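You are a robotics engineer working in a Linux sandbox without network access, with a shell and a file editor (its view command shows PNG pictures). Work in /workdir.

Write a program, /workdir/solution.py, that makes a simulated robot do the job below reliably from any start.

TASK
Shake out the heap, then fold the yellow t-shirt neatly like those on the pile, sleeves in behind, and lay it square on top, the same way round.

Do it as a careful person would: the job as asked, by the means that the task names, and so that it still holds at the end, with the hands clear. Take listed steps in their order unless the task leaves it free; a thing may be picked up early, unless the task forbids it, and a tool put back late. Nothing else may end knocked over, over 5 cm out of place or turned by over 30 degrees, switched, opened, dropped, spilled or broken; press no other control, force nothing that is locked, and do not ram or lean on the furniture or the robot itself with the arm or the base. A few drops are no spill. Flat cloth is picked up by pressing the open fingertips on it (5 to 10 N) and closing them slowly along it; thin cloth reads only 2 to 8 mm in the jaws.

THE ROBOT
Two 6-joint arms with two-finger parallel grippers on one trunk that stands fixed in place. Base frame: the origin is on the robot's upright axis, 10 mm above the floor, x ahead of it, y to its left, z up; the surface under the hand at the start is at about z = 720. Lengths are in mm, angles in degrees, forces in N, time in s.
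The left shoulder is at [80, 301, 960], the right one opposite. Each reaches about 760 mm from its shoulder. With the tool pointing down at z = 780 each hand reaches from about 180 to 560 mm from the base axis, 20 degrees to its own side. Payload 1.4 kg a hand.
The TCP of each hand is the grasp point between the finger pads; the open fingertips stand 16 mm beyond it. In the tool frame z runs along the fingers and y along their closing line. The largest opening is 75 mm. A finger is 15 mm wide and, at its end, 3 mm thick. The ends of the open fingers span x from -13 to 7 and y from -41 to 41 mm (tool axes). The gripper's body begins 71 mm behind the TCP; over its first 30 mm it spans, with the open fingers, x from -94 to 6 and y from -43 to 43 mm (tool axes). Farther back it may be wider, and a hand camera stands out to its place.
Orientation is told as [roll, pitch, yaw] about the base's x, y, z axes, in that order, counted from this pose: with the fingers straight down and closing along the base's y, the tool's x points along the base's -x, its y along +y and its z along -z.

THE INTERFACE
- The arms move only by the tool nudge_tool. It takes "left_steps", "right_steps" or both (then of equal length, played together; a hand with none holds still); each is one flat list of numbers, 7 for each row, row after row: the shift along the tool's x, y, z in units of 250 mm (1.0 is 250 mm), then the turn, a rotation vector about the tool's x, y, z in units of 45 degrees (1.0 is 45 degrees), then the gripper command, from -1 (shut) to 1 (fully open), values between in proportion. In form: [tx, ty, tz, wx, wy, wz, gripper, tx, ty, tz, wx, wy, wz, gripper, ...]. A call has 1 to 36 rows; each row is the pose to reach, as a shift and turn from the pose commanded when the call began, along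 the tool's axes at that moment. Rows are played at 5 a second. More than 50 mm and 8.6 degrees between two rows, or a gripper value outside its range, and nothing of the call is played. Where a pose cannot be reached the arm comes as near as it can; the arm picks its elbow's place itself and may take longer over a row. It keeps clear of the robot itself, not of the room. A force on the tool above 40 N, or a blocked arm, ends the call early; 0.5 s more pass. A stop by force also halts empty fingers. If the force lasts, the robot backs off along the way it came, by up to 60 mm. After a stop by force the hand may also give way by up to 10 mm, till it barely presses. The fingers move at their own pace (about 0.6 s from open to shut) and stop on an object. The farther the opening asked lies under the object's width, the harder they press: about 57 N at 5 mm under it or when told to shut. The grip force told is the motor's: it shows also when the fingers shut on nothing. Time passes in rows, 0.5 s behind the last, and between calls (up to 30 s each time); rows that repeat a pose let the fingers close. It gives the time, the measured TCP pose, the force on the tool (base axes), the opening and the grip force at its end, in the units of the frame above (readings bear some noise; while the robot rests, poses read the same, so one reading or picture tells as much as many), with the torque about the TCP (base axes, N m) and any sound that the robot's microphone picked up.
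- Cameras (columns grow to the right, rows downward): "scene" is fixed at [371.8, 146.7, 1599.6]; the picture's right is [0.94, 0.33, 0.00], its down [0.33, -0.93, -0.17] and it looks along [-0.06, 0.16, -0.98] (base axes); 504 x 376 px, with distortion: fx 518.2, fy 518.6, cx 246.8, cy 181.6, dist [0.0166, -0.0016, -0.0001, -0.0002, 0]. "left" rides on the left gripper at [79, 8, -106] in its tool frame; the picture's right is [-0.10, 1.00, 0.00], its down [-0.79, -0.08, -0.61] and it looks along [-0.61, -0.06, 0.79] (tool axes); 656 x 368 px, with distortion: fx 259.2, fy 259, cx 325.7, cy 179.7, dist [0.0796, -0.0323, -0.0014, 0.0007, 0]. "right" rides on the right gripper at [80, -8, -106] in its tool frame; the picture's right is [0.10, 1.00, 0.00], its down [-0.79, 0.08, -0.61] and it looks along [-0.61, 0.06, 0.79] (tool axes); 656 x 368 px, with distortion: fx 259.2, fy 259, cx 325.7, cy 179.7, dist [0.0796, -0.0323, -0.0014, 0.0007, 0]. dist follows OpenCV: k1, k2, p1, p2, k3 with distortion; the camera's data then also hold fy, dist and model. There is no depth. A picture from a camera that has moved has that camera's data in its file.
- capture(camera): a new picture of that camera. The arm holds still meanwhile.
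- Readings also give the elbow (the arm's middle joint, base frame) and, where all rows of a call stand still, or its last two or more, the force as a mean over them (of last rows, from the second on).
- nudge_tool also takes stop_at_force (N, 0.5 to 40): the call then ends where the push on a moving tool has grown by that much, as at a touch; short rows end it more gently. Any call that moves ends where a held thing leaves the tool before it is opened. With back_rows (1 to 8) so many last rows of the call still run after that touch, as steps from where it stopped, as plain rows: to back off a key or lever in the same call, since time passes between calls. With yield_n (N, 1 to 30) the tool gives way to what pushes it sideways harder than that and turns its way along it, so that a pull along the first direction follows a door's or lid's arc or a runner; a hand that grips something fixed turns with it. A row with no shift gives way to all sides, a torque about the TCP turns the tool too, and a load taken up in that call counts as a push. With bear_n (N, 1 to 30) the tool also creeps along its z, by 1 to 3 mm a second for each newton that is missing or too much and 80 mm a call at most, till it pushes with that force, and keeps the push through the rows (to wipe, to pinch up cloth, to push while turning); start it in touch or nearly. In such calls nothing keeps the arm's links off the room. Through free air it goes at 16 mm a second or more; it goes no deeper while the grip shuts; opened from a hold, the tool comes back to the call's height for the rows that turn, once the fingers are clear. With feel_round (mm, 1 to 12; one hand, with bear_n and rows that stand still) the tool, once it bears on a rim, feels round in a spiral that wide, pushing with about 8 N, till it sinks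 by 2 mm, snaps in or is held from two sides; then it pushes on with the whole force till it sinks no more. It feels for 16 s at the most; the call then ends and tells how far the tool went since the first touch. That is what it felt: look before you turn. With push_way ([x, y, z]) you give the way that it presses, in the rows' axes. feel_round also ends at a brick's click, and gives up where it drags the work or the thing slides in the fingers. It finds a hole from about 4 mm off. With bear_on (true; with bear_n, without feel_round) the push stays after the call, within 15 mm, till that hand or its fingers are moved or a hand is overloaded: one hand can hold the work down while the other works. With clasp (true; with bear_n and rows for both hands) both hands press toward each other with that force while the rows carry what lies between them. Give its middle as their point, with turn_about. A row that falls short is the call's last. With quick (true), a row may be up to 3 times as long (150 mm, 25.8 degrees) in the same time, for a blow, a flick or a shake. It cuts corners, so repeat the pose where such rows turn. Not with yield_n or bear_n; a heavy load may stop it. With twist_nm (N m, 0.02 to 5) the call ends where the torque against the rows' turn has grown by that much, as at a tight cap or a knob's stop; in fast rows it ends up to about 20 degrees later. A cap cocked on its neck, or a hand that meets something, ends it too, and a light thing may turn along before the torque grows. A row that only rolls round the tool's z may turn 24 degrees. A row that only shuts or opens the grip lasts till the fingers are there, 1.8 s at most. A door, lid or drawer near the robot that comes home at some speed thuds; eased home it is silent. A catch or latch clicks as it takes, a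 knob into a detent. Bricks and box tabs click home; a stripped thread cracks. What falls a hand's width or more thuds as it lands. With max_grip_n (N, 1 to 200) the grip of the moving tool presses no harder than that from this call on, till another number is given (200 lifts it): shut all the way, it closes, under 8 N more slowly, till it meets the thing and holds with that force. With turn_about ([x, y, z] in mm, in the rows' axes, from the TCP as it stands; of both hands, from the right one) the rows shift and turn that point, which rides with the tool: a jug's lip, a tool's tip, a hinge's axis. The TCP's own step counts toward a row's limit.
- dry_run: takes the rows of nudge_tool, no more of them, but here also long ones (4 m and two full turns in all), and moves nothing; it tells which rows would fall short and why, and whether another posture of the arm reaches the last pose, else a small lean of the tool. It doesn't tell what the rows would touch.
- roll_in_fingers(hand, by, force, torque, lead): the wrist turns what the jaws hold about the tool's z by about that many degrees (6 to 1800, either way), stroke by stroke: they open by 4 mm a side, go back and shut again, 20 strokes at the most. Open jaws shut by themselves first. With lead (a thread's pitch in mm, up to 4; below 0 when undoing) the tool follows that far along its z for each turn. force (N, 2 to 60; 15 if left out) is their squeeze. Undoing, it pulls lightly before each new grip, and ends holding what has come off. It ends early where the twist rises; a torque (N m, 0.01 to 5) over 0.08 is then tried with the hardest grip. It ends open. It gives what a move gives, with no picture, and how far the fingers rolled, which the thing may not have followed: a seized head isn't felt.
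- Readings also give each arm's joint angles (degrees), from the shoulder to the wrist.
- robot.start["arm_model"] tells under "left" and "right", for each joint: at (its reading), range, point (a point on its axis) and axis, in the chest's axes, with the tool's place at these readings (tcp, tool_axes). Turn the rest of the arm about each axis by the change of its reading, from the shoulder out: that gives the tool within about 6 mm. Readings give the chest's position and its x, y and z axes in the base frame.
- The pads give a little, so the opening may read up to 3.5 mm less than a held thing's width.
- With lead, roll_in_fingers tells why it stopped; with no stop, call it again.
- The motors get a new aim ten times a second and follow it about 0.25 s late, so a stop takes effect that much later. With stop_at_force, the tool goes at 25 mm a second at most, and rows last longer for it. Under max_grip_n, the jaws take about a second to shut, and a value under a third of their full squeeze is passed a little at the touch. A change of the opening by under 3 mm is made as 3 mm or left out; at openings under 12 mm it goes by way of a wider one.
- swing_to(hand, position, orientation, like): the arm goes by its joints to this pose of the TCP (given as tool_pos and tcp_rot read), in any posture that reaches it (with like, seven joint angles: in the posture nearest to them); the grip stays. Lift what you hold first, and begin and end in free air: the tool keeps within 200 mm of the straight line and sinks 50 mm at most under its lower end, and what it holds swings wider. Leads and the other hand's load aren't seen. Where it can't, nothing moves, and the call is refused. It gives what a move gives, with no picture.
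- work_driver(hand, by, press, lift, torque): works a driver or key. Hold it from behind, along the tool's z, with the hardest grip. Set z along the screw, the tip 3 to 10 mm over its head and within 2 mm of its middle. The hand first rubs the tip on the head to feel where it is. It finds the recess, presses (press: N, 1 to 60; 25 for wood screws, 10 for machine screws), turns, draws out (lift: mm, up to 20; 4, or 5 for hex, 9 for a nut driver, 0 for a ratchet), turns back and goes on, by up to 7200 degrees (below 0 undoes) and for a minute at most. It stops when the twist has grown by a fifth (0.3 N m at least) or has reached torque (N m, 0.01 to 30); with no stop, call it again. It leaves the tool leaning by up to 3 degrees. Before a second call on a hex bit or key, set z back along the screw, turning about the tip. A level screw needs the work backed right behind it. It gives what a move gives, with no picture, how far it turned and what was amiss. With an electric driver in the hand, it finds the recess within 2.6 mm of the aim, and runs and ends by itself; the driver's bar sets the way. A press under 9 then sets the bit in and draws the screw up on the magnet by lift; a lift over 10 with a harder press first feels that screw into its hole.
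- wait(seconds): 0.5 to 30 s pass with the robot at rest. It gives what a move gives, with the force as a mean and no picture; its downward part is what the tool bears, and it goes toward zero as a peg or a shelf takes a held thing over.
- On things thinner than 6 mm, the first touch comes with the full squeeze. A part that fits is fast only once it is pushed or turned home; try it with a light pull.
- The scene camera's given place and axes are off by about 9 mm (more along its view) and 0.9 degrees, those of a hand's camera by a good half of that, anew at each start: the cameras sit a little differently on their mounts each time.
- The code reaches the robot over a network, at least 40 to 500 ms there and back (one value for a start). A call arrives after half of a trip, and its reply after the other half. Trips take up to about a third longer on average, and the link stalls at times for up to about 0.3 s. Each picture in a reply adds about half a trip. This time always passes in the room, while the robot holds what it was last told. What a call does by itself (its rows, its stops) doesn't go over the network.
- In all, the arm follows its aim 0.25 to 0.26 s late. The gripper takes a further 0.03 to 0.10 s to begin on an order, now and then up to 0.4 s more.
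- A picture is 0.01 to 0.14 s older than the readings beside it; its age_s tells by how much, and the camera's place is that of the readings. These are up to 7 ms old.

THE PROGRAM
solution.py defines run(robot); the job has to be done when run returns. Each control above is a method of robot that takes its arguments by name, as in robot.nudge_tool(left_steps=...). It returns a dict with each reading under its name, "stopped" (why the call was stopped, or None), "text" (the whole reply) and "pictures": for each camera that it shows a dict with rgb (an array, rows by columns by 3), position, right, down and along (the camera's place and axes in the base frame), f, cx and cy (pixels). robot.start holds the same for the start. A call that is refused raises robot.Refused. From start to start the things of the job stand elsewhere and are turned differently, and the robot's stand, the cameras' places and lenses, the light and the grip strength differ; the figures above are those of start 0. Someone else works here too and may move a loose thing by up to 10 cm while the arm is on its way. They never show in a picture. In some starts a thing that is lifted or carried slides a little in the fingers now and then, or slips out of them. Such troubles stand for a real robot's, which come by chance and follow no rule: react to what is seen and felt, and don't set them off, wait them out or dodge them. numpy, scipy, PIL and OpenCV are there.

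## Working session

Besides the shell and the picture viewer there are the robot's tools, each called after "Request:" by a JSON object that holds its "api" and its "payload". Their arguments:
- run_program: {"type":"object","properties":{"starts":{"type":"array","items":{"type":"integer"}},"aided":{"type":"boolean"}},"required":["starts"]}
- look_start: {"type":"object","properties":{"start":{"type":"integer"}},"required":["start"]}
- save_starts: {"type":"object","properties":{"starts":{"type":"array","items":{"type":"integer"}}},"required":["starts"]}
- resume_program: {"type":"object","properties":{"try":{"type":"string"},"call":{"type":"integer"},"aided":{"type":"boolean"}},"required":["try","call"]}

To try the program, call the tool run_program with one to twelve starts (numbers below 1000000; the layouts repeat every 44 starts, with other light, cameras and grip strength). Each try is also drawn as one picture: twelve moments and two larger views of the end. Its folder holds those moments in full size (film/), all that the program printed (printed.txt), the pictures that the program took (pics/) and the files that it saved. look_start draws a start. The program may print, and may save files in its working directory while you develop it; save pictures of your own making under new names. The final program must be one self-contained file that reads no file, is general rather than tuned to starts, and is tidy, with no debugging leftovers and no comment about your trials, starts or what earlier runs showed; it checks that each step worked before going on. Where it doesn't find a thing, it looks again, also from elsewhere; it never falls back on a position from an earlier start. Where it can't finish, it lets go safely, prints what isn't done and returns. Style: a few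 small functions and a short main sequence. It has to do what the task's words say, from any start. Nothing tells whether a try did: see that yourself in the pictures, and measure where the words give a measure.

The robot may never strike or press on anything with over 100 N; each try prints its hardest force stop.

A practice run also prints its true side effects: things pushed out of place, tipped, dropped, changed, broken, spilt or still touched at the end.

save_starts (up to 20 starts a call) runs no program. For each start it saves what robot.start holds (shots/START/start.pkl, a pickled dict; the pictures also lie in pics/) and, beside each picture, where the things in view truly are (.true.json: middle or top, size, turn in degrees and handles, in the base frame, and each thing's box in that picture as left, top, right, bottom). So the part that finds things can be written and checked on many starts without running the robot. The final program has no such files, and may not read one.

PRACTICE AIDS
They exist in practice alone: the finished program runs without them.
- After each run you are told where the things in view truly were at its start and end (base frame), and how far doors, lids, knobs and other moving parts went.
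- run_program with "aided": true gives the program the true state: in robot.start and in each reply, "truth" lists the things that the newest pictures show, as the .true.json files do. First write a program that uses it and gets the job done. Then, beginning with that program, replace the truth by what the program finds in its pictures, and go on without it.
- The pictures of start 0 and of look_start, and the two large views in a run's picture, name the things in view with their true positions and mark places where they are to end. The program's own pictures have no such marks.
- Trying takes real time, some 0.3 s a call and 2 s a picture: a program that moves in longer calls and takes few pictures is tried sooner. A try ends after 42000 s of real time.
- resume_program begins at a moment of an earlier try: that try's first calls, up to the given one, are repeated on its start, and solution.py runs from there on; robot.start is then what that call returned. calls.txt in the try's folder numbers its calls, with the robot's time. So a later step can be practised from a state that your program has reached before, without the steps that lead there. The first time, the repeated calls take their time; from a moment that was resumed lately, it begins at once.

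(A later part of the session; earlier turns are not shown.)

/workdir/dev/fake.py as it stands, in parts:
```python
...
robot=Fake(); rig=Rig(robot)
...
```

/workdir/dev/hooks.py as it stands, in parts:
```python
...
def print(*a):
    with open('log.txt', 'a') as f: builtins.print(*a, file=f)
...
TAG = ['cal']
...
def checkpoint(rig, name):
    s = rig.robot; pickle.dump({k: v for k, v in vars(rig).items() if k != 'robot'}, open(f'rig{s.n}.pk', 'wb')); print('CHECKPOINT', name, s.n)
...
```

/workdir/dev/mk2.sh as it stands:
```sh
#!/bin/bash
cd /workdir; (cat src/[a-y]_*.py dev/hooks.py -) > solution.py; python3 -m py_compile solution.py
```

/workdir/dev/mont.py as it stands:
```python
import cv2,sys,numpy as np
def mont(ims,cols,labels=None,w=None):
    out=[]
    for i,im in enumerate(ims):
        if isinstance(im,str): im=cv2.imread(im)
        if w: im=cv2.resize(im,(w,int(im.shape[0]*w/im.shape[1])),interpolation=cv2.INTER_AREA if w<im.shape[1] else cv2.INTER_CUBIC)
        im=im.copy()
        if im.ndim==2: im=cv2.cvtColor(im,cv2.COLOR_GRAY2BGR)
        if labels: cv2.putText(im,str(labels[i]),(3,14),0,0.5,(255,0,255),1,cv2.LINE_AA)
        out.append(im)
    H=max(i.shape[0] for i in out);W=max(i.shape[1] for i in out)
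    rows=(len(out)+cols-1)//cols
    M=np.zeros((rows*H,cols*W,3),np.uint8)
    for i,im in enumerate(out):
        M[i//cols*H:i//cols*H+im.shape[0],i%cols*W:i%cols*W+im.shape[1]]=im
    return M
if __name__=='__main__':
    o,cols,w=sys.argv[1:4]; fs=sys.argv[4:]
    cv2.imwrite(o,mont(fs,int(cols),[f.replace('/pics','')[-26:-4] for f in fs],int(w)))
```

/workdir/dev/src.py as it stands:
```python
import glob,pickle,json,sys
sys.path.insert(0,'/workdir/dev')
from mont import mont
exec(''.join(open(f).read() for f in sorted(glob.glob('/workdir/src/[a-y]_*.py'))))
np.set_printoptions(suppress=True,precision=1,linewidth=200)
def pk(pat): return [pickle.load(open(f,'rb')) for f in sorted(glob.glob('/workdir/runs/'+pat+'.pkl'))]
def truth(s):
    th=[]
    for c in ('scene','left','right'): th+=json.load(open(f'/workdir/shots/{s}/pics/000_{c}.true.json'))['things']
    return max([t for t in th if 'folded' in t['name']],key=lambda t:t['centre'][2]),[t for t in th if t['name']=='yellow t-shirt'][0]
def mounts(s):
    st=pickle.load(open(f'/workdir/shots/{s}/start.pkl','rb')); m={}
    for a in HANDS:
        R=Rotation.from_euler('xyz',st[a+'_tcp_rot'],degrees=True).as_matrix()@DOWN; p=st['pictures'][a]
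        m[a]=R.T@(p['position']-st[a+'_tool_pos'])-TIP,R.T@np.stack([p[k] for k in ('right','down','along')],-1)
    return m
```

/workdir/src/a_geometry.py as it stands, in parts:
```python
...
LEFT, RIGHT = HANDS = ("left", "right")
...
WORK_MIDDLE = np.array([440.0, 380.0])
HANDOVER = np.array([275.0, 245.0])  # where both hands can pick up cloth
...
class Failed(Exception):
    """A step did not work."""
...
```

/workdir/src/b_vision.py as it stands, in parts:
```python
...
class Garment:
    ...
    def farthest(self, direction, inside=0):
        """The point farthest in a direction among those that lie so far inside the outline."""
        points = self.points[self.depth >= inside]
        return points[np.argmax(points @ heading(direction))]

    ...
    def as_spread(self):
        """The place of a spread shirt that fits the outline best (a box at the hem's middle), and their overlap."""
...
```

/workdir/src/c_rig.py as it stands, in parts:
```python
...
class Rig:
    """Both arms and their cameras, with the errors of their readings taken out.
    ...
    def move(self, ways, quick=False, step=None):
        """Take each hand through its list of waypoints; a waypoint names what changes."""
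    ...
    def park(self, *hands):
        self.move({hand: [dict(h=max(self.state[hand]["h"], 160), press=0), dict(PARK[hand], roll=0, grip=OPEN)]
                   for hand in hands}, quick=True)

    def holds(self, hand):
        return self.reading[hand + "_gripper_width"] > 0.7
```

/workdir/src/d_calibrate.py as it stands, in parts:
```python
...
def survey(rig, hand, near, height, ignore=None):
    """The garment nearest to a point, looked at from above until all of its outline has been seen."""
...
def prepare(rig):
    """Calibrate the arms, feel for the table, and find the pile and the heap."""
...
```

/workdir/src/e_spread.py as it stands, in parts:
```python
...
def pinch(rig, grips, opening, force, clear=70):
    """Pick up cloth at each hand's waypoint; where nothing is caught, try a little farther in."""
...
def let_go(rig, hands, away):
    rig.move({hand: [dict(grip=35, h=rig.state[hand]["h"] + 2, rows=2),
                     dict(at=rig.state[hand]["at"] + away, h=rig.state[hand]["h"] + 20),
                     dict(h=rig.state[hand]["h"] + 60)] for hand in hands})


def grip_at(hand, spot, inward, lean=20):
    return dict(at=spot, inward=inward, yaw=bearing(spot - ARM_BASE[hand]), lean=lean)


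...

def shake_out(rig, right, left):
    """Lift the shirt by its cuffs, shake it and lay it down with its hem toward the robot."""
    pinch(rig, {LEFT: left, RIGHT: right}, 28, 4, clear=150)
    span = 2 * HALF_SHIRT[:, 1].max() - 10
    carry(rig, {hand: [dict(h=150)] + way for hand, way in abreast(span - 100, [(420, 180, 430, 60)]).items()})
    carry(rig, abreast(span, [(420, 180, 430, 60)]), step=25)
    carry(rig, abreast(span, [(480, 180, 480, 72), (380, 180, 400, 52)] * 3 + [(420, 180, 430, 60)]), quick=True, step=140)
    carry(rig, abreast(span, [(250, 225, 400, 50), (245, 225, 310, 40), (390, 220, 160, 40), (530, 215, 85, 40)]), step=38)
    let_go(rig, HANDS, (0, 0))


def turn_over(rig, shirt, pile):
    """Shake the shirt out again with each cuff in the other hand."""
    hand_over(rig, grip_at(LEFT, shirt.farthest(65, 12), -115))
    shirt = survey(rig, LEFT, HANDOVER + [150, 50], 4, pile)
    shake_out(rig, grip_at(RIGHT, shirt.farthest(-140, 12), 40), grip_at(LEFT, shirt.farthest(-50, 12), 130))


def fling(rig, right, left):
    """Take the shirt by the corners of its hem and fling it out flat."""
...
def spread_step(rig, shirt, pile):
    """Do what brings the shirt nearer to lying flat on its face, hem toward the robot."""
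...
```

View /workdir/start0/pics/000_scene.png

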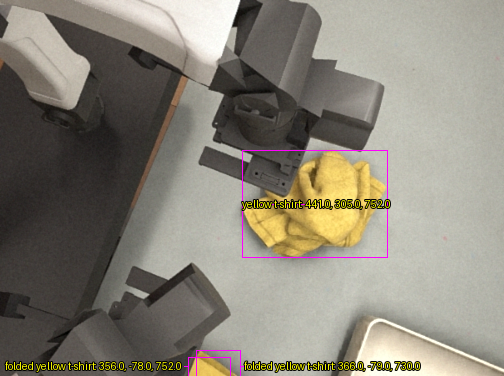

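```bash
cd /workdir; cat dev/lib.py; cat dev/last.sh dev/tops.py; ls runs | tail -30; cat shots/2/pics/000_scene.true.json | head -c 3000
```

```text
import time, pickle
import cv2
import numpy as np
from scipy.spatial.transform import Rotation as Rot

DOWN = np.diag([-1.0, 1.0, -1.0])
TIP = np.array([-3.0, 0.0, 16.0])
BASE = {'left': np.array([60.0, 300.0]), 'right': np.array([60.0, -300.0])}
SIDES = ('left', 'right')
import builtins
def print(*a):
    with open('log.txt','a') as f: builtins.print(*a,file=f)
np.set_printoptions(suppress=True)
UP=np.array([0,0,1.])

def rot(axis, deg):
    axis = np.asarray(axis, float)
    return Rot.from_rotvec(axis / np.linalg.norm(axis) * np.radians(deg)).as_matrix()

def heading(deg):
    return np.array([np.cos(np.radians(deg)), np.sin(np.radians(deg))])

def bearing(v):
    return float(np.degrees(np.arctan2(v[1], v[0])))

def attitude(yaw, lean=0.0, toward=None):
    """Fingers down, turned by yaw, then their tips leaned out along the bearing 'toward'."""
    t = heading(yaw if toward is None else toward)
    return rot([t[1], -t[0], 0], lean) @ rot([0, 0, 1], yaw) @ DOWN


def frames(yaw, lean, roll=0):
    return frames0(yaw, lean) @ rot([1, 0, 0], -roll)   # roll>0: tips toward the hand's left

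def frames0(yaw, lean):
    """Tool axes for a level closing line: turned by yaw, the fingertips leaned out ahead by lean."""
    y, l = np.broadcast_arrays(np.radians(yaw), np.radians(lean))
    cy, sy, cl, sl = np.cos(y), np.sin(y), np.cos(l), np.sin(l)
    return np.stack([np.stack([-cl * cy, -sy, sl * cy], -1), np.stack([-cl * sy, cy, sl * sy], -1), np.stack([-sl, 0 * y, -cl], -1)], -2)

def posture(side, tip, R):
    w = tip - R @ (TIP + [44.0, 0, 166.3])
    d = w[..., :2] - BASE[side]
    az = np.arctan2(d[..., 1], d[..., 0]); c, s = np.cos(az)[..., None], np.sin(az)[..., None]
    out, across = c * R[..., 0, :] + s * R[..., 1, :], c * R[..., 1, :] - s * R[..., 0, :]
    pitch = np.arctan2(out[..., 2], -R[..., 2, 2])
    r = np.linalg.norm(d, axis=-1) - 20 - 74 * np.sin(pitch)
    z = w[..., 2] - 960 + 74 * np.cos(pitch)
    bend = np.arccos(np.clip((r * r + z * z - 264 ** 2 - 252.2 ** 2) / (2 * 264 * 252.2), -1, 1))
    sh = np.arctan2(r, z) - np.arctan2(252.2 * np.sin(bend), 264 + 252.2 * np.cos(bend))
    return np.degrees(np.stack([az, sh, bend, np.pi - pitch - sh - bend, np.arcsin(np.clip(across[..., 2], -1, 1)), np.arctan2(-across[..., 0], across[..., 1])], -1))

LO = np.array([-130, -80, 16, -70, -80, -113]); HI = np.array([130, 110, 156, 98.5, 80, 113])
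LEANS = np.arange(-30., 101)
def feasible(side, tip, yaw, roll=0):
    q = posture(side, np.asarray(tip, float), frames(yaw, LEANS, roll))
    return LEANS[((q > LO) & (q < HI)).all(-1)]

def lean_for(side, tip, yaw, like=0, roll=0):
    ok = feasible(side, tip, yaw, roll)
    if not len(ok):
        print('   cannot reach', side, np.round(tip), yaw); return like
    return ok[np.argmin(abs(ok - like))]

def azim(side, p): return bearing(np.asarray(p)[:2] - BASE[side])

def give(side, tip, R, force):
    az, sh, el = np.radians(posture(side, tip, R))[:3]
    out = heading(np.degrees(az))
    t = np.array([(tip[:2] - BASE[side]) @ out, tip[2]])
    j2 = np.array([20.0, 960]); j3 = j2 + 264 * np.array([np.sin(sh), np.cos(sh)])
    j4 = j3 + 252.2 * np.array([np.sin(sh + el), np.cos(sh + el)])
    d = np.zeros(2); ang = 0
    for j, k in ((j2, 80e3), (j3, 80e3), (j4, 40e3)):
        lever = t - j; dq = force * lever[0] / k; ang += dq
        d += dq * np.array([lever[1], -lever[0]])
    return tip + [*(out * d[0]), d[1]], rot([-out[1], out[0], 0], np.degrees(ang)) @ R

class Bot:
    """state of a hand: x, y, h (over table), yaw, lean, opening, press"""
    def __init__(s, robot, zt=None):
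        s.robot = robot; s.r = robot.start; s.cmd = {}; s.at = {}; s.n = 0; s.t0 = time.time()
        if 'left_tool_pos' not in s.r: s.r = robot.wait(seconds=.5); s.n += 1
        s.cap('scene'); s.zt = zt or s.shirt['own_corners'][0][2] - 2
        for a in SIDES: s.resync(a)
    def resync(s, a):
        p, R = s.cmd[a] = s.pose(a)
        g = s.r[a + '_gripper_width'] if s.r[a + '_finger_force'] < 5 else 0
        yaw = bearing(R[:, 1]) - 90; yaw = (yaw + 150) % 360 - 150
        s.at[a] = np.array([p[0], p[1], p[2] - s.floor(a, p), yaw, np.degrees(np.arctan2(-R[2, 0], -R[2, 2])), g, 0, 0])
    def pose(s, a):
        R = Rot.from_euler('xyz', s.r[a + '_tcp_rot'], degrees=True).as_matrix() @ DOWN
        return np.array(s.r[a + '_tool_pos']) + R @ TIP, R
    def floor(s, a, p):
        return s.zt + 1 + 6 * (np.linalg.norm(p[:2] - BASE[a]) / 600) ** 3
    def tip(s, a, st): return np.array([*(st[:2] + heading(st[3]) * 6 * np.tanh(st[4] / 10)), st[2] + s.floor(a, st)])
    def move(s, ways, step=45, quick=False, **kw):
        """ways: side -> list of dict(xy, h, yaw, lean, g, press, n)"""
        turn = 22 if quick else 7.5
        rows = {a: [s.at[a]] for a in ways}
        for k in range(max(map(len, ways.values()))):
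            ends = {}; n = 1
            for a, way in ways.items():
                w = way[k] if k < len(way) else {}; o = rows[a][-1]
                e = np.array([*np.asarray(w.get('xy', o))[:2], w.get('h', o[2]), w.get('yaw', o[3]), w.get('lean', o[4]), w.get('g', o[5]), w.get('press', 0), w.get('roll', 0)], float)
                e[4] = lean_for(a, s.tip(a, e), e[3], e[4], e[7]); ends[a] = e
                n = max(n, w.get('n', 1), (np.linalg.norm((e - o)[:3]) + 3 * abs(e[6] - o[6])) / w.get('step', step), np.linalg.norm((e - o)[[3, 4, 7]]) / turn)
            for a in ways: rows[a] += list(np.linspace(rows[a][-1], ends[a], int(np.ceil(n - 1e-6)) + 1)[1:])
        for a in ways:
            for r in rows[a][1:]: r[4] = lean_for(a, s.tip(a, r), r[3], r[4], r[7])
        out = {a: [] for a in ways}
        for k in range(1, len(rows[a])):
            n = 1
            for a in ways:
                (p0, R0), (p1, R1) = [give(a, s.tip(a, r), frames(r[3], r[4], r[7]), r[6]) for r in rows[a][k - 1:k + 1]]
                n = max(n, int(np.ceil(max(np.linalg.norm(p1 - p0) / (144 if quick else 46), np.degrees(Rot.from_matrix(R0.T @ R1).magnitude()) / (turn + .7)))))
            for a in ways:
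                for r in np.linspace(rows[a][k - 1], rows[a][k], n + 1)[1:]:
                    out[a].append((*give(a, s.tip(a, r), frames(r[3], r[4], r[7]), r[6]), r[5]))
                s.at[a] = rows[a][k]
        if quick: kw['quick'] = True
        return s.play(out, **kw)
    def play(s, rows, **kw):
        n = max(len(v) for v in rows.values())
        for k in range(0, n, 36):
            args = {}
            for a, rr in rows.items():
                rr = rr[k:k + 36]
                p0, R0 = s.cmd[a]; flat = []
                for p, R, g in rr:
                    flat += list(R0.T @ ((p - R @ TIP) - (p0 - R0 @ TIP)) / 250)
                    flat += list(Rot.from_matrix(R0.T @ R).as_rotvec(degrees=True) / 45) + [np.clip(g / 37.5 - 1, -1, 1)]
                args[a + '_steps'] = [float(v) for v in flat]
                s.cmd[a] = rr[-1][:2]
            t = s.r['time_s']
            s.r = s.robot.nudge_tool(**args, **kw); s.n += 1
            for a in rows:
                p, R = s.pose(a)
                print(f"[{s.n} t={s.r['time_s']} w={time.time()-s.t0:.0f} n={len(rr)} over={s.r['time_s']-t-.2*len(rr):.1f}] {a[0]} tip {p.round()} err {(p - s.cmd[a][0]).round()} F {s.r[a+'_wrist_force']} g {s.r[a+'_gripper_width']}", s.r['stopped'] or '')
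                if s.r['stopped'] or any(k.startswith(a + ' hand out of reach') for k in s.r): s.resync(a)
            known = ('time_s', 'tool_pos', 'tcp_rot', 'wrist_force', 'moment', 'gripper_width', 'finger_force', 'joint angles', 'elbow', 'chest', 'joints allow', 'mean force', 'stops so far')
            for l in s.r['text'].split('\n'):
                if not any(k in l.split(':')[0] for k in known): print('     !', l)
            if s.r['stopped']: break
        return s.r
    def cap(s, c):
        r = s.robot.capture(camera=c); s.n += 1
        for t in r.get('truth', []):
            if t['name'] == 'yellow t-shirt':
                s.shirt = t; s.own = np.array(t['own_corners'] + [t['neck']]); print(f'[{s.n}] cap {c} own', s.own.astype(int).tolist(), 'open', t['lies_open'], 'top', t['top_z'])
        return r['pictures'][c]
    def snap(s, name, *cams):
        for c in cams:
            p = s.cap(c); cv2.imwrite(f'{s.n:03d}_{name}_{c}.png', p['rgb'][:, :, ::-1])
            import json
            json.dump({**{k: (v.tolist() if isinstance(v, np.ndarray) else v) for k, v in p.items() if k != 'rgb'}, 'shirt': getattr(s, 'shirt', None), 'zt': s.zt, 'r': {k: v for k, v in s.r.items() if k.startswith(('left_', 'right_'))}}, open(f'{s.n:03d}_{name}_{c}.json', 'w'))

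def W(xy=None, h=None, yaw=None, lean=None, g=None, **kw):
    return {k: v for k, v in dict(xy=xy, h=h, yaw=yaw, lean=lean, g=g, **kw).items() if v is not None}

def pinch(xy, yaw, opening=35, force=5, high=70, lean=0):
    return [W(xy, high, yaw, lean, opening), W(h=25, lean=lean), W(h=6), W(h=0, press=force * .6), W(press=force), W(g=0, press=force * 1.3, n=5), W(press=force, n=2), W(h=8)]

def park(b):
    b.move({'left': [W([190, 660], 200, 75, 10)], 'right': [W([260, -80], 270, 55, 15)]})

def run(robot):
    try: main(robot)
    except Exception:
        import traceback; print(traceback.format_exc()); builtins.print('CRASH')
#!/bin/bash
# last.sh patterns cols res [box]
cd /workdir; d=$(ls -d runs/* | tail -1); tail -1 $d/calls.txt; date +%d-%H:%M; [ -z "$Q" ] && grep -v 'cap [lr]' $d/log.txt | sed 's/ F \[[^]]*\]//' | cut -c1-150; tail -5 $d/printed.txt; n=$(basename $d | cut -c1-3); python3 dev/tops.py $n "$@"
import sys,glob,os; sys.path.insert(0,'/workdir/dev')
from vis import *; from mont import mont
# tops.py runprefix pattern cols res [x0 x1 y0 y1]
run,pat,cols,res=sys.argv[1:5]; box=[float(v) for v in sys.argv[5:9]] or [100,850,-50,850]
ims=[];lab=[]
for d in sorted(glob.glob(f'/workdir/runs/{run}*'),key=lambda d:(d.split('/')[-1][:3],int(''.join(c for c in d.split('start')[-1].split('_')[0] if c.isdigit())))):
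    for f in sorted(sum([glob.glob(f'{d}/*{p}.png') for p in pat.split(',')],[])):
        if f.endswith('film.png'): continue
        p=load(f); r=float(res)
        if r>50: im=cv2.resize(p['rgb'][:,:,::-1],(int(r),int(r*p['rgb'].shape[0]/p['rgb'].shape[1])),interpolation=cv2.INTER_AREA)
        else:
            im=top(p,p['zt']+4,*box,r)
            if p.get('shirt'):
                t=p['shirt']
                for k,q in enumerate(t['own_corners']+[t['neck']]):
                    q=(int((box[3]-q[1])/r),int((box[1]-q[0])/r)); cv2.circle(im,q,2,(0,0,255),-1); cv2.putText(im,str(k),q,0,.4,(0,0,255))
        ims.append(im); lab.append(d.split('start')[-1]+' '+os.path.basename(f)[:-4])
cv2.imwrite('/workdir/view/a.png',mont(ims,int(cols),lab))
028_start2
029_start2
030_start0
030_start1
030_start2
030_start3
030_start4
030_start5
031_start2
032_start2
033_start0
033_start1
033_start10
033_start11
033_start12
033_start16
033_start17
033_start19
033_start2
033_start3
033_start7
033_start8
034_start0
034_start11
034_start12
034_start16
034_start2
034_start3
034_start7
034_start8
{"time_s": 0.0, "things": [{"name": "yellow t-shirt", "centre": [433.0, 175.0, 765.0], "corners": [[327.0, 115.0, 737.0], [372.0, 80.0, 737.0], [555.0, 209.0, 741.0], [488.0, 268.0, 735.0]], "top_z": 844.0, "own_corners": [[429.0, 96.0, 735.0], [428.0, 168.0, 734.0], [536.0, 213.0, 734.0], [351.0, 129.0, 734.0]], "lies_open": 0.2, "neck": [465.0, 256.0, 738.0], "box": [155, 141, 285, 250]}, {"name": "folded yellow t-shirt", "centre": [338.0, -150.0, 764.0], "size": [189.0, 229.0, 21.0], "yaw": -115.0, "tilt": 0, "foot_top_z": [754.0, 775.0], "box": [371, 126, 479, 251]}, {"name": "folded yellow t-shirt", "centre": [348.0, -148.0, 743.0], "size": [189.0, 229.0, 21.0], "yaw": -118.0, "tilt": 0, "foot_top_z":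 [731.0, 755.0], "box": [362, 180, 451, 252]}]}
```

```bash
cd /workdir; python3 dev/show.py 034 '*' 4 1.2 170; ls runs/034_start2 | head -50; cat runs/034_start2/log.txt | tail -40 | cut -c1-160
```

```text
005_cal_right.json
005_cal_right.pkl
005_cal_right.png
007_cal_right.json
007_cal_right.pkl
007_cal_right.png
009_cal_right.json
009_cal_right.pkl
009_cal_right.png
011_cal_right.json
011_cal_right.pkl
011_cal_right.png
013_cal_right.json
013_cal_right.pkl
013_cal_right.png
015_cal_right.json
015_cal_right.pkl
015_cal_right.png
017_cal_right.json
017_cal_right.pkl
017_cal_right.png
019_cal_right.json
019_cal_right.pkl
019_cal_right.png
021_cal_right.json
021_cal_right.pkl
021_cal_right.png
023_cal_right.json
023_cal_right.pkl
023_cal_right.png
025_cal_right.json
025_cal_right.pkl
025_cal_right.png
027_cal_right.json
027_cal_right.pkl
027_cal_right.png
029_cal_right.json
029_cal_right.pkl
029_cal_right.png
032_cal_left.json
032_cal_left.pkl
032_cal_left.png
034_cal_left.json
034_cal_left.pkl
034_cal_left.png
036_cal_left.json
036_cal_left.pkl
036_cal_left.png
038_cal_left.json
038_cal_left.pkl
[58 t=65 w=48] L [278 524  31] l0 e[-2  4  2] g34.8 
[59 t=66 w=49] L [278 524  18] l0 e[-2  4  4] g34.8 
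[60 t=68 w=49] L [279 522  11] l0 e[-1  2  4] g34.8 
[61 t=69 w=50] L [280 522   3] l0 e[0 2 3] g34.8 
[62 t=70 w=51] L [280 522   2] l0 e[0 2 9] g34.8 
[63 t=71 w=51] L [279 522   2] l0 e[-1  2 16] g34.5 
[64 t=72 w=52] L [282 525 169] l1 e[ 2  5 -1] g34.8 
[65 t=74 w=53] L [451 562  26] l-0 e[ 1  2 -3] g34.8 
[66 t=75 w=54] L [453 564  17] l0 e[3 4 3] g34.8 
[67 t=76 w=54] L [452 563   8] l-0 e[2 3 1] g34.8 
[68 t=77 w=55] L [452 564   2] l0 e[2 4 3] g34.8 
[69 t=78 w=55] L [452 563   2] l0 e[2 3 9] g34.8 
[70 t=79 w=56] L [452 564   2] l0 e[ 2  4 16] g34.8 
[71 t=80 w=57] L [448 567 175] l7 e[-2  7  4] g34.8 
[72 t=82 w=58] L [613 518  29] l26 e[-7 -2 -4] g34.8 
[73 t=83 w=59] L [618 521  24] l27 e[-2  1  6] g34.8 
[74 t=84 w=59] L [617 522  15] l27 e[-3  2  3] g34.8 
[75 t=85 w=60] L [619 520   8] l27 e[-1  0  3] g34.8 
[76 t=86 w=61] L [620 520   8] l27 e[ 0  0 10] g34.8 
[77 t=88 w=61] L [620 519   6] l27 e[ 0 -1 15] g34.8 
[78 t=89 w=62] L [627 520 181] l36 e[7 0 5] g34.8 
[79 t=91 w=63] L [226 645 218] l10 e[-4  5 -3] g75.0 
[80 t=94 w=65] R [244  78  25] l-0 e[-1  3 -4] g35.2 
[81 t=95 w=66] R [247  79  16] l1 e[2 4 2] g35.2 
[82 t=96 w=66] R [245  78   9] l1 e[0 3 2] g35.2 
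[83 t=97 w=67] R [246  78   5] l0 e[1 3 5] g35.0 
[84 t=98 w=68] R [245  78   4] l0 e[ 0  3 12] g35.0 
[85 t=99 w=68] R [245  78   4] l0 e[ 0  3 18] g35.2 
[86 t=100 w=69] R [246  74 181] l1 e[ 1 -1 12] g35.2 
TOUCH [-0.9 -0.4 -1.2  1.4]
[89 t=104 w=71] R [325  15 346] l-18 e[2 2 0] g75.0 
[91 t=106 w=73] R [406 -88 346] l-18 e[-1 -4 -1] g75.0 
[92] survey pile area 38324 print 0.078 ([[429, 96], [428, 168], [536, 213], [351, 129], [465, 256]], 0.2, 112)
[93 t=109 w=75] R [ 284 -486  242] l10 e[-6 -6  1] g75.0 
PILE [-7.8  6.2] -0.0 [212.2 179.1] [-32.3  -2.1]
[94 t=112 w=76] L [465 319 342] l-18 e[-3 -1 -4] g75.0 
[96 t=114 w=78] L [450 193 342] l-18 e[-4  0 -5] g75.0 
[98 t=115 w=80] L [401  78 351] l-18 e[-1  2  4] g75.0 
[99] survey heap area 28908 print 0.026 ([[429, 96], [428, 168], [536, 213], [351, 129], [465, 256]], 0.2, 112)
CHECKPOINT cal 99
```

View /workdir/view/a.png

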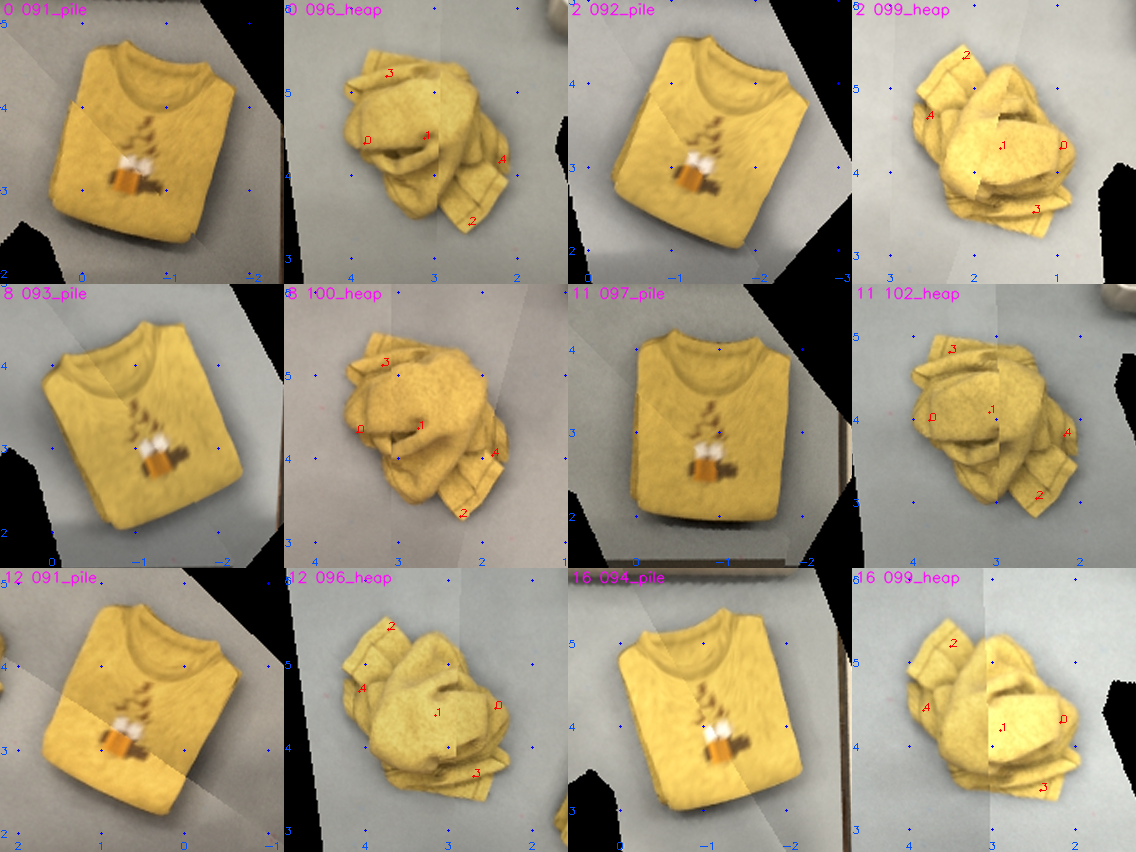

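```bash
cd /workdir; python3 - <<'E'
import re
s=open('src/e_spread.py').read()
s=s.replace("[dict(h=150)] + way for","[dict(h=150, lean=42)] + way for")
s+='''

def set_down(rig):
    """Lower whatever the hands hold, let it go and move them aside."""
    for hand in HANDS:
        if rig.state[hand]["grip"] < 10 and rig.holds(hand):
            rig.move({hand: [dict(h=max(rig.state[hand]["h"], 120), press=0, roll=0)]})
    for hand, spot in ((LEFT, WORK_MIDDLE + [0, 90]), (RIGHT, HANDOVER + [50, 0])):
        if rig.state[hand]["grip"] < 10 and rig.holds(hand):
            rig.move({hand: [dict(grip_at(hand, spot, 0, 40)), dict(h=70)]})
            let_go(rig, [hand], (0, 0))
        rig.park(hand)


def spread(rig, pile):
    """Work on the shirt until it lies flat on its face, and tell where."""
    near = WORK_MIDDLE
    for _ in range(12):
        rig.park(RIGHT)
        shirt = survey(rig, LEFT, near, 4, pile)
        near = shirt.points.mean(0)
        place, overlap = shirt.as_spread()
        print('spread', place.middle, round(place.direction), round(overlap, 3))  # DEV
        checkpoint(rig, 'spread')  # DEV
        if overlap > 0.9 and not shirt.face_up and abs(place.direction) < 25:
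            return place
        try:
            spread_step(rig, shirt, pile)
        except Failed as failure:
            print("starting afresh:", failure)
            set_down(rig)
    raise Failed("the shirt could not be spread out")
'''
open('src/e_spread.py','w').write(s)
E
python3 dev/fake.py <<'E'
rig.park(LEFT,RIGHT)
shake_out(rig, grip_at(RIGHT,np.array([265,235.]),40), grip_at(LEFT,np.array([530,215.]),130))
rig.park(RIGHT)
fling(rig, grip_at(RIGHT,np.array([290,290.]),45), dict(grip_at(LEFT,np.array([290,570.]),-45),yaw=20,lean=0))
E
```

```text
rows 6 gap 193@0 camh 328 camx 999 l [227. 635. 967.] lean -0..10 r [ 284. -480.  987.] lean -0..10
rows 9 gap -16@7 camh 135 camx 219 l [522. 216. 792.] lean 10..20 r [262. 227. 792.] lean 10..26
rows 13 gap 26@0 camh 73 camx 219 l [522. 216. 757.] lean 17..20 r [262. 227. 757.] lean 16..20
rows 14 gap 31@4 camh 124 camx 214 l [ 406.  535. 1174.] lean 25..60 r [ 412.  167. 1173.] lean 25..65
rows 5 gap 257@1 camh 416 camx 999 l [ 406.  635. 1174.] lean 60..60 r [ 412.  167. 1173.] lean 65..65
rows 7 gap 241@1 camh 406 camx 999 l [ 406.  635. 1174.] lean 52..72 r [ 412.  167. 1173.] lean 57..80
rows 19 gap 132@7 camh 106 camx 343 l [518. 671. 832.] lean 40..58 r [522. 203. 831.] lean 40..62
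rows 4 gap 302@3 camh 107 camx 452 l [518. 671. 892.] lean 40..40 r [522. 203. 890.] lean 51..54
rows 8 gap 299@0 camh 171 camx 999 r [ 284. -480.  987.] lean 10..55
rows 10 gap 139@8 camh 106 camx 207 l [287. 569. 791.] lean -0..40 r [286. 279. 792.] lean 10..34
rows 13 gap 156@0 camh 38 camx 235 l [287. 569. 756.] lean -2..-0 r [286. 280. 757.] lean 28..33
rows 13 gap 83@12 camh 107 camx 249 l [ 245.  549. 1231.] lean 7..75 r [ 251.  256. 1230.] lean 33..77
rows 9 gap 160@8 camh 80 camx 198 l [258. 564. 757.] lean 28..85 r [262. 273. 757.] lean 30..82
rows 4 gap 143@3 camh 81 camx 178 l [238. 564. 817.] lean 28..28 r [242. 273. 817.] lean 29..30
```

```bash
cd /workdir; sed -i 's/grip_at(RIGHT, shirt.farthest(-140, 12), 40)/grip_at(RIGHT, shirt.farthest(-140, 12), 40, 34)/' src/e_spread.py
python3 dev/fake.py <<'E'
rig.park(LEFT,RIGHT)
shake_out(rig, grip_at(RIGHT,np.array([265,235.]),40,34), grip_at(LEFT,np.array([530,215.]),130))
E
dev/mk2.sh <<'E'
def main(robot):
    rig = Rig(robot)
    pile, height = prepare(rig)
    rig.pb = (pile.middle, pile.direction, pile.size); rig.ph = height
    print('TABLE', rig.table, 'true', robot.pile['foot_top_z'][1] - 42, 'pile h', height)
    TAG[0] = 'sp'
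    place = spread(rig, pile)
    print('DONE')
E
```

```text
rows 6 gap 193@0 camh 328 camx 999 l [227. 635. 967.] lean -0..10 r [ 284. -480.  987.] lean -0..10
rows 9 gap -13@7 camh 106 camx 216 l [522. 216. 792.] lean 10..20 r [261. 224. 792.] lean 10..34
rows 13 gap 65@0 camh 44 camx 211 l [522. 216. 757.] lean 17..20 r [261. 224. 757.] lean 30..34
rows 14 gap 31@4 camh 101 camx 214 l [ 406.  535. 1174.] lean 25..60 r [ 412.  167. 1173.] lean 36..65
rows 5 gap 257@1 camh 416 camx 999 l [ 406.  635. 1174.] lean 60..60 r [ 412.  167. 1173.] lean 65..65
rows 7 gap 241@1 camh 406 camx 999 l [ 406.  635. 1174.] lean 52..72 r [ 412.  167. 1173.] lean 57..80
rows 19 gap 132@7 camh 106 camx 343 l [518. 671. 832.] lean 40..58 r [522. 203. 831.] lean 40..62
rows 4 gap 302@3 camh 107 camx 452 l [518. 671. 892.] lean 40..40 r [522. 203. 890.] lean 51..54
```

```bash
cd /workdir; python3 - <<'E'
s=open('src/e_spread.py').read()
s=s.replace("def shake_out(rig, right, left):","def shake_out(rig, right, left, clear=150):").replace("pinch(rig, {LEFT: left, RIGHT: right}, 28, 4, clear=150)","pinch(rig, {LEFT: left, RIGHT: right}, 28, 4, clear)")
s=s.replace("[dict(h=150, lean=42)] + way","[dict(h=clear, lean=42)] + way").replace("shirt.farthest(-50, 12), 130))","shirt.farthest(-50, 12), 130), 80)")
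open('src/e_spread.py','w').write(s)
E
python3 dev/fake.py <<'E'
rig.park(LEFT,RIGHT)
shake_out(rig, grip_at(RIGHT,np.array([265,235.]),40,34), grip_at(LEFT,np.array([530,215.]),130),80)
E
dev/mk2.sh <<'E'
def main(robot):
    rig = Rig(robot)
    pile, height = prepare(rig)
    rig.pb = (pile.middle, pile.direction, pile.size); rig.ph = height
    print('TABLE', rig.table, 'true', robot.pile['foot_top_z'][1] - 42, 'pile h', height)
    TAG[0] = 'sp'
    place = spread(rig, pile)
    print('DONE')
E
```

```text
rows 6 gap 193@0 camh 328 camx 999 l [227. 635. 967.] lean -0..10 r [ 284. -480.  987.] lean -0..10
rows 9 gap 36@7 camh 106 camx 180 l [522. 216. 792.] lean 10..20 r [261. 224. 792.] lean 10..34
rows 13 gap 65@0 camh 44 camx 211 l [522. 216. 757.] lean 17..20 r [261. 224. 757.] lean 30..34
rows 14 gap 38@3 camh 88 camx 214 l [ 406.  535. 1174.] lean 27..60 r [ 412.  167. 1173.] lean 37..65
rows 5 gap 257@1 camh 416 camx 999 l [ 406.  635. 1174.] lean 60..60 r [ 412.  167. 1173.] lean 65..65
rows 7 gap 241@1 camh 406 camx 999 l [ 406.  635. 1174.] lean 52..72 r [ 412.  167. 1173.] lean 57..80
rows 19 gap 132@7 camh 106 camx 343 l [518. 671. 832.] lean 40..58 r [522. 203. 831.] lean 40..62
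rows 4 gap 302@3 camh 107 camx 452 l [518. 671. 892.] lean 40..40 r [522. 203. 890.] lean 51..54
```

Request:
{"api": "run_program", "payload": {"starts": [0,1,2,3,7,8,9,11,12,13,16,18], "aided": true}}

```text
start 0: the program ran to its end; ended at 328 s after 251 calls; force stops 1, the hardest at 40 N; side effects: none; picture: runs/035_start0/film.png
truly, at the start (base frame, mm): yellow t-shirt middle [441.0, 305.0, 752.0], its own corners (two of the hem, then the upper outer ends) [[438.0, 384.0, 722.0], [445.0, 312.0, 722.0], [341.0, 258.0, 721.0], [519.0, 358.0, 721.0]], the middle of its top edge [416.0, 222.0, 725.0], 20% lying open; folded yellow t-shirt middle [356.0, -78.0, 752.0], turned -105.0 degrees; folded yellow t-shirt middle [366.0, -79.0, 730.0], turned -108.0 degrees
truly, at the end (base frame, mm): yellow t-shirt middle [289.0, 314.0, 735.0], its own corners (two of the hem, then the upper outer ends) [[223.0, 553.0, 729.0], [217.0, 266.0, 722.0], [291.0, 242.0, 770.0], [254.0, 254.0, 737.0]], the middle of its top edge [346.0, 295.0, 743.0], 32% lying open
CRASH

start 1: the program ran to its end; ended at 439 s after 292 calls; force stops 0; side effects: none; picture: runs/035_start1/film.png
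truly, at the start (base frame, mm): yellow t-shirt middle [437.0, 291.0, 756.0], its own corners (two of the hem, then the upper outer ends) [[437.0, 370.0, 726.0], [442.0, 298.0, 726.0], [336.0, 248.0, 726.0], [517.0, 341.0, 726.0]], the middle of its top edge [409.0, 209.0, 730.0], 20% lying open; folded yellow t-shirt middle [367.0, -92.0, 756.0], turned -95.0 degrees; folded yellow t-shirt middle [377.0, -91.0, 735.0], turned -97.0 degrees
truly, at the end (base frame, mm): yellow t-shirt middle [394.0, 383.0, 736.0], its own corners (two of the hem, then the upper outer ends) [[597.0, 566.0, 731.0], [373.0, 450.0, 726.0], [233.0, 315.0, 726.0], [301.0, 505.0, 729.0]], the middle of its top edge [319.0, 243.0, 726.0], 41% lying open; folded yellow t-shirt middle [367.0, -92.0, 756.0], turned -95.0 degrees; folded yellow t-shirt middle [377.0, -91.0, 735.0], turned -97.0 degrees
CRASH

start 2: the program ran to its end; ended at 185 s after 133 calls; force stops 0; side effects: none; picture: runs/035_start2/film.png
truly, at the start (base frame, mm): yellow t-shirt middle [433.0, 175.0, 765.0], its own corners (two of the hem, then the upper outer ends) [[429.0, 96.0, 735.0], [428.0, 168.0, 734.0], [536.0, 213.0, 734.0], [351.0, 129.0, 734.0]], the middle of its top edge [465.0, 256.0, 738.0], 20% lying open; folded yellow t-shirt middle [338.0, -150.0, 764.0], turned -115.0 degrees; folded yellow t-shirt middle [348.0, -148.0, 743.0], turned -118.0 degrees
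truly, at the end (base frame, mm): yellow t-shirt middle [469.0, 412.0, 737.0], its own corners (two of the hem, then the upper outer ends) [[241.0, 263.0, 735.0], [261.0, 560.0, 735.0], [566.0, 611.0, 739.0], [554.0, 175.0, 744.0]], the middle of its top edge [667.0, 405.0, 735.0], 95% lying open; folded yellow t-shirt middle [338.0, -150.0, 764.0], turned -115.0 degrees; folded yellow t-shirt middle [348.0, -148.0, 743.0], turned -118.0 degrees

start 3: the program ran to its end; ended at 342 s after 290 calls; force stops 0; side effects: none; picture: runs/035_start3/film.png
truly, at the start (base frame, mm): yellow t-shirt middle [459.0, 178.0, 757.0], its own corners (two of the hem, then the upper outer ends) [[459.0, 257.0, 726.0], [464.0, 184.0, 726.0], [358.0, 134.0, 726.0], [539.0, 227.0, 726.0]], the middle of its top edge [431.0, 95.0, 730.0], 20% lying open; folded yellow t-shirt middle [391.0, -192.0, 756.0], turned -77.0 degrees; folded yellow t-shirt middle [401.0, -181.0, 735.0], turned -80.0 degrees
truly, at the end (base frame, mm): yellow t-shirt middle [370.0, 314.0, 733.0], its own corners (two of the hem, then the upper outer ends) [[229.0, 546.0, 727.0], [220.0, 259.0, 726.0], [522.0, 162.0, 743.0], [281.0, 272.0, 741.0]], the middle of its top edge [481.0, 255.0, 731.0], 49% lying open; folded yellow t-shirt middle [391.0, -192.0, 756.0], turned -77.0 degrees; folded yellow t-shirt middle [401.0, -181.0, 735.0], turned -80.0 degrees
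CRASH

start 7: the program ran to its end; ended at 164 s after 119 calls; force stops 0; side effects: none; picture: runs/035_start7/film.png
truly, at the start (base frame, mm): yellow t-shirt middle [401.0, 321.0, 771.0], its own corners (two of the hem, then the upper outer ends) [[406.0, 242.0, 741.0], [397.0, 314.0, 741.0], [499.0, 371.0, 741.0], [324.0, 266.0, 741.0]], the middle of its top edge [423.0, 405.0, 745.0], 20% lying open; folded yellow t-shirt middle [319.0, -70.0, 771.0], turned -103.0 degrees; folded yellow t-shirt middle [329.0, -70.0, 750.0], turned -105.0 degrees
truly, at the end (base frame, mm): yellow t-shirt middle [475.0, 413.0, 744.0], its own corners (two of the hem, then the upper outer ends) [[250.0, 266.0, 750.0], [261.0, 569.0, 741.0], [563.0, 610.0, 741.0], [573.0, 194.0, 743.0]], the middle of its top edge [672.0, 413.0, 742.0], 94% lying open

start 8: the program ran to its end; ended at 370 s after 303 calls; force stops 0; side effects: none; picture: runs/035_start8/film.png
truly, at the start (base frame, mm): yellow t-shirt middle [431.0, 269.0, 753.0], its own corners (two of the hem, then the upper outer ends) [[432.0, 349.0, 723.0], [436.0, 276.0, 722.0], [330.0, 226.0, 722.0], [512.0, 319.0, 722.0]], the middle of its top edge [404.0, 187.0, 726.0], 20% lying open; folded yellow t-shirt middle [322.0, -106.0, 752.0], turned -67.0 degrees; folded yellow t-shirt middle [329.0, -102.0, 731.0], turned -69.0 degrees
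truly, at the end (base frame, mm): yellow t-shirt middle [339.0, 416.0, 731.0], its own corners (two of the hem, then the upper outer ends) [[505.0, 411.0, 732.0], [510.0, 261.0, 726.0], [199.0, 369.0, 733.0], [265.0, 601.0, 734.0]], the middle of its top edge [188.0, 455.0, 723.0], 64% lying open; folded yellow t-shirt middle [322.0, -106.0, 752.0], turned -67.0 degrees
CRASH

start 9: the program ran to its end; ended at 161 s after 129 calls; force stops 0; side effects: none; picture: runs/035_start9/film.png
truly, at the start (base frame, mm): yellow t-shirt middle [476.0, 313.0, 764.0], its own corners (two of the hem, then the upper outer ends) [[478.0, 234.0, 733.0], [472.0, 306.0, 733.0], [576.0, 358.0, 733.0], [397.0, 261.0, 733.0]], the middle of its top edge [502.0, 396.0, 737.0], 20% lying open; folded yellow t-shirt middle [403.0, -84.0, 763.0], turned -103.0 degrees; folded yellow t-shirt middle [413.0, -87.0, 742.0], turned -106.0 degrees
truly, at the end (base frame, mm): yellow t-shirt middle [475.0, 424.0, 737.0], its own corners (two of the hem, then the upper outer ends) [[258.0, 267.0, 737.0], [272.0, 554.0, 733.0], [561.0, 624.0, 733.0], [583.0, 202.0, 750.0]], the middle of its top edge [667.0, 429.0, 734.0], 92% lying open

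start 11: the program ran to its end; ended at 198 s after 157 calls; force stops 0; side effects: none; picture: runs/035_start11/film.png
truly, at the start (base frame, mm): yellow t-shirt middle [403.0, 302.0, 754.0], its own corners (two of the hem, then the upper outer ends) [[399.0, 381.0, 724.0], [408.0, 309.0, 723.0], [305.0, 252.0, 723.0], [480.0, 357.0, 723.0]], the middle of its top edge [381.0, 218.0, 727.0], 20% lying open; folded yellow t-shirt middle [312.0, -91.0, 753.0], turned -94.0 degrees; folded yellow t-shirt middle [322.0, -92.0, 732.0], turned -97.0 degrees; laundry basket middle [651.0, 4.0, 765.0], turned -94.0 degrees
truly, at the end (base frame, mm): yellow t-shirt middle [469.0, 419.0, 727.0], its own corners (two of the hem, then the upper outer ends) [[239.0, 275.0, 730.0], [259.0, 576.0, 724.0], [569.0, 583.0, 723.0], [545.0, 199.0, 732.0]], the middle of its top edge [666.0, 413.0, 724.0], 92% lying open; laundry basket middle [651.0, 4.0, 765.0], turned -94.0 degrees

start 12: the program ran to its end; ended at 149 s after 119 calls; force stops 0; side effects: none; picture: runs/035_start12/film.png
truly, at the start (base frame, mm): yellow t-shirt middle [444.0, 323.0, 752.0], its own corners (two of the hem, then the upper outer ends) [[447.0, 244.0, 722.0], [439.0, 316.0, 722.0], [542.0, 372.0, 722.0], [366.0, 270.0, 722.0]], the middle of its top edge [467.0, 407.0, 725.0], 20% lying open; folded yellow t-shirt middle [362.0, 49.0, 752.0], turned -116.0 degrees; folded yellow t-shirt middle [371.0, 53.0, 730.0], turned -119.0 degrees
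truly, at the end (base frame, mm): yellow t-shirt middle [473.0, 414.0, 725.0], its own corners (two of the hem, then the upper outer ends) [[249.0, 269.0, 733.0], [266.0, 567.0, 722.0], [561.0, 611.0, 726.0], [574.0, 183.0, 735.0]], the middle of its top edge [667.0, 414.0, 722.0], 92% lying open; folded yellow t-shirt middle [362.0, 49.0, 752.0], turned -116.0 degrees; folded yellow t-shirt middle [371.0, 53.0, 730.0], turned -119.0 degrees

start 13: the program ran to its end; ended at 157 s after 132 calls; force stops 0; side effects: none; picture: runs/035_start13/film.png
truly, at the start (base frame, mm): yellow t-shirt middle [456.0, 337.0, 760.0], its own corners (two of the hem, then the upper outer ends) [[460.0, 258.0, 730.0], [451.0, 330.0, 730.0], [554.0, 386.0, 730.0], [379.0, 283.0, 730.0]], the middle of its top edge [479.0, 421.0, 734.0], 20% lying open; folded yellow t-shirt middle [386.0, 31.0, 760.0], turned -104.0 degrees; folded yellow t-shirt middle [396.0, 30.0, 739.0], turned -107.0 degrees
truly, at the end (base frame, mm): yellow t-shirt middle [469.0, 410.0, 733.0], its own corners (two of the hem, then the upper outer ends) [[236.0, 267.0, 733.0], [262.0, 568.0, 730.0], [565.0, 571.0, 730.0], [543.0, 185.0, 745.0]], the middle of its top edge [664.0, 403.0, 731.0], 93% lying open; folded yellow t-shirt middle [386.0, 31.0, 760.0], turned -104.0 degrees; folded yellow t-shirt middle [396.0, 30.0, 739.0], turned -107.0 degrees

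start 16: the program ran to its end; ended at 447 s after 270 calls; force stops 0; side effects: none; picture: runs/035_start16/film.png
truly, at the start (base frame, mm): yellow t-shirt middle [422.0, 298.0, 760.0], its own corners (two of the hem, then the upper outer ends) [[428.0, 219.0, 730.0], [418.0, 291.0, 730.0], [519.0, 350.0, 729.0], [346.0, 242.0, 729.0]], the middle of its top edge [442.0, 383.0, 733.0], 20% lying open; folded yellow t-shirt middle [425.0, -104.0, 759.0], turned -74.0 degrees; folded yellow t-shirt middle [435.0, -91.0, 738.0], turned -76.0 degrees
truly, at the end (base frame, mm): yellow t-shirt middle [428.0, 399.0, 734.0], its own corners (two of the hem, then the upper outer ends) [[694.0, 322.0, 737.0], [576.0, 489.0, 744.0], [264.0, 575.0, 737.0], [408.0, 211.0, 734.0]], the middle of its top edge [253.0, 321.0, 730.0], 83% lying open; folded yellow t-shirt middle [435.0, -91.0, 738.0], turned -76.0 degrees; folded yellow t-shirt middle [425.0, -104.0, 759.0], turned -74.0 degrees
CRASH

start 18: the program ran to its end; ended at 135 s after 122 calls; force stops 0; side effects: none; picture: runs/035_start18/film.png
truly, at the start (base frame, mm): yellow t-shirt middle [384.0, 325.0, 766.0], its own corners (two of the hem, then the upper outer ends) [[394.0, 247.0, 736.0], [380.0, 318.0, 735.0], [478.0, 381.0, 735.0], [311.0, 265.0, 735.0]], the middle of its top edge [400.0, 410.0, 739.0], 20% lying open; folded yellow t-shirt middle [350.0, 23.0, 765.0], turned -109.0 degrees; folded yellow t-shirt middle [358.0, 28.0, 744.0], turned -112.0 degrees; laundry basket middle [659.0, -27.0, 777.0], turned -86.0 degrees
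truly, at the end (base frame, mm): yellow t-shirt middle [478.0, 420.0, 739.0], its own corners (two of the hem, then the upper outer ends) [[255.0, 273.0, 744.0], [258.0, 588.0, 736.0], [563.0, 595.0, 735.0], [567.0, 206.0, 739.0]], the middle of its top edge [672.0, 416.0, 737.0], 93% lying open; folded yellow t-shirt middle [350.0, 23.0, 765.0], turned -109.0 degrees; folded yellow t-shirt middle [358.0, 28.0, 744.0], turned -112.0 degrees
```

```bash
cd /workdir; grep -h -E 'TABLE' runs/035*/log.txt | awk '{printf "%.1f ", $2-$4}'; echo; grep -h -E 'found|^fit' runs/035*/log.txt | cut -c1-16 | tr '\n' ' '; python3 dev/show.py 035_start2,035_start7,035_start9,035_start11,035_start12,035_start13,035_start18 sp 7 3 150 750 80 750
```

```text
0.8 0.8 0.0 0.9 1.1 0.9 1.3 -0.4 -7.4 -1.3 -2.9 6.9 
right found 12 left found 12 fit 0.86 [ 0.  - it found no way  it found no way  right found 12 left found 12 fit 0.84 [-0.    right found 12 left found 12 fit 0.81 [ 0.  - right found 12 left found 12 fit 0.75 [ 0.    right found 12 left found 12 fit 0.84 [ 0.  - right found 12 left found 12 fit 1.08 [-0.  - right found 11 left found 12 fit 0.89 [ 0.  - right found 12 left found 12 fit 0.81 [-0.  - right found 12 left found 12 fit 0.72 [ 0.    it found no way  it found no way  it found no way  it found no way  it found no way  it found no way  it found no way  it found no way  right found 12 left found 11 fit 0.83 [  0.   right found 12 left found 11 fit 0.67 [ 0.1   right found 12 left found 11 fit 1.74 [ 0.1   
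```

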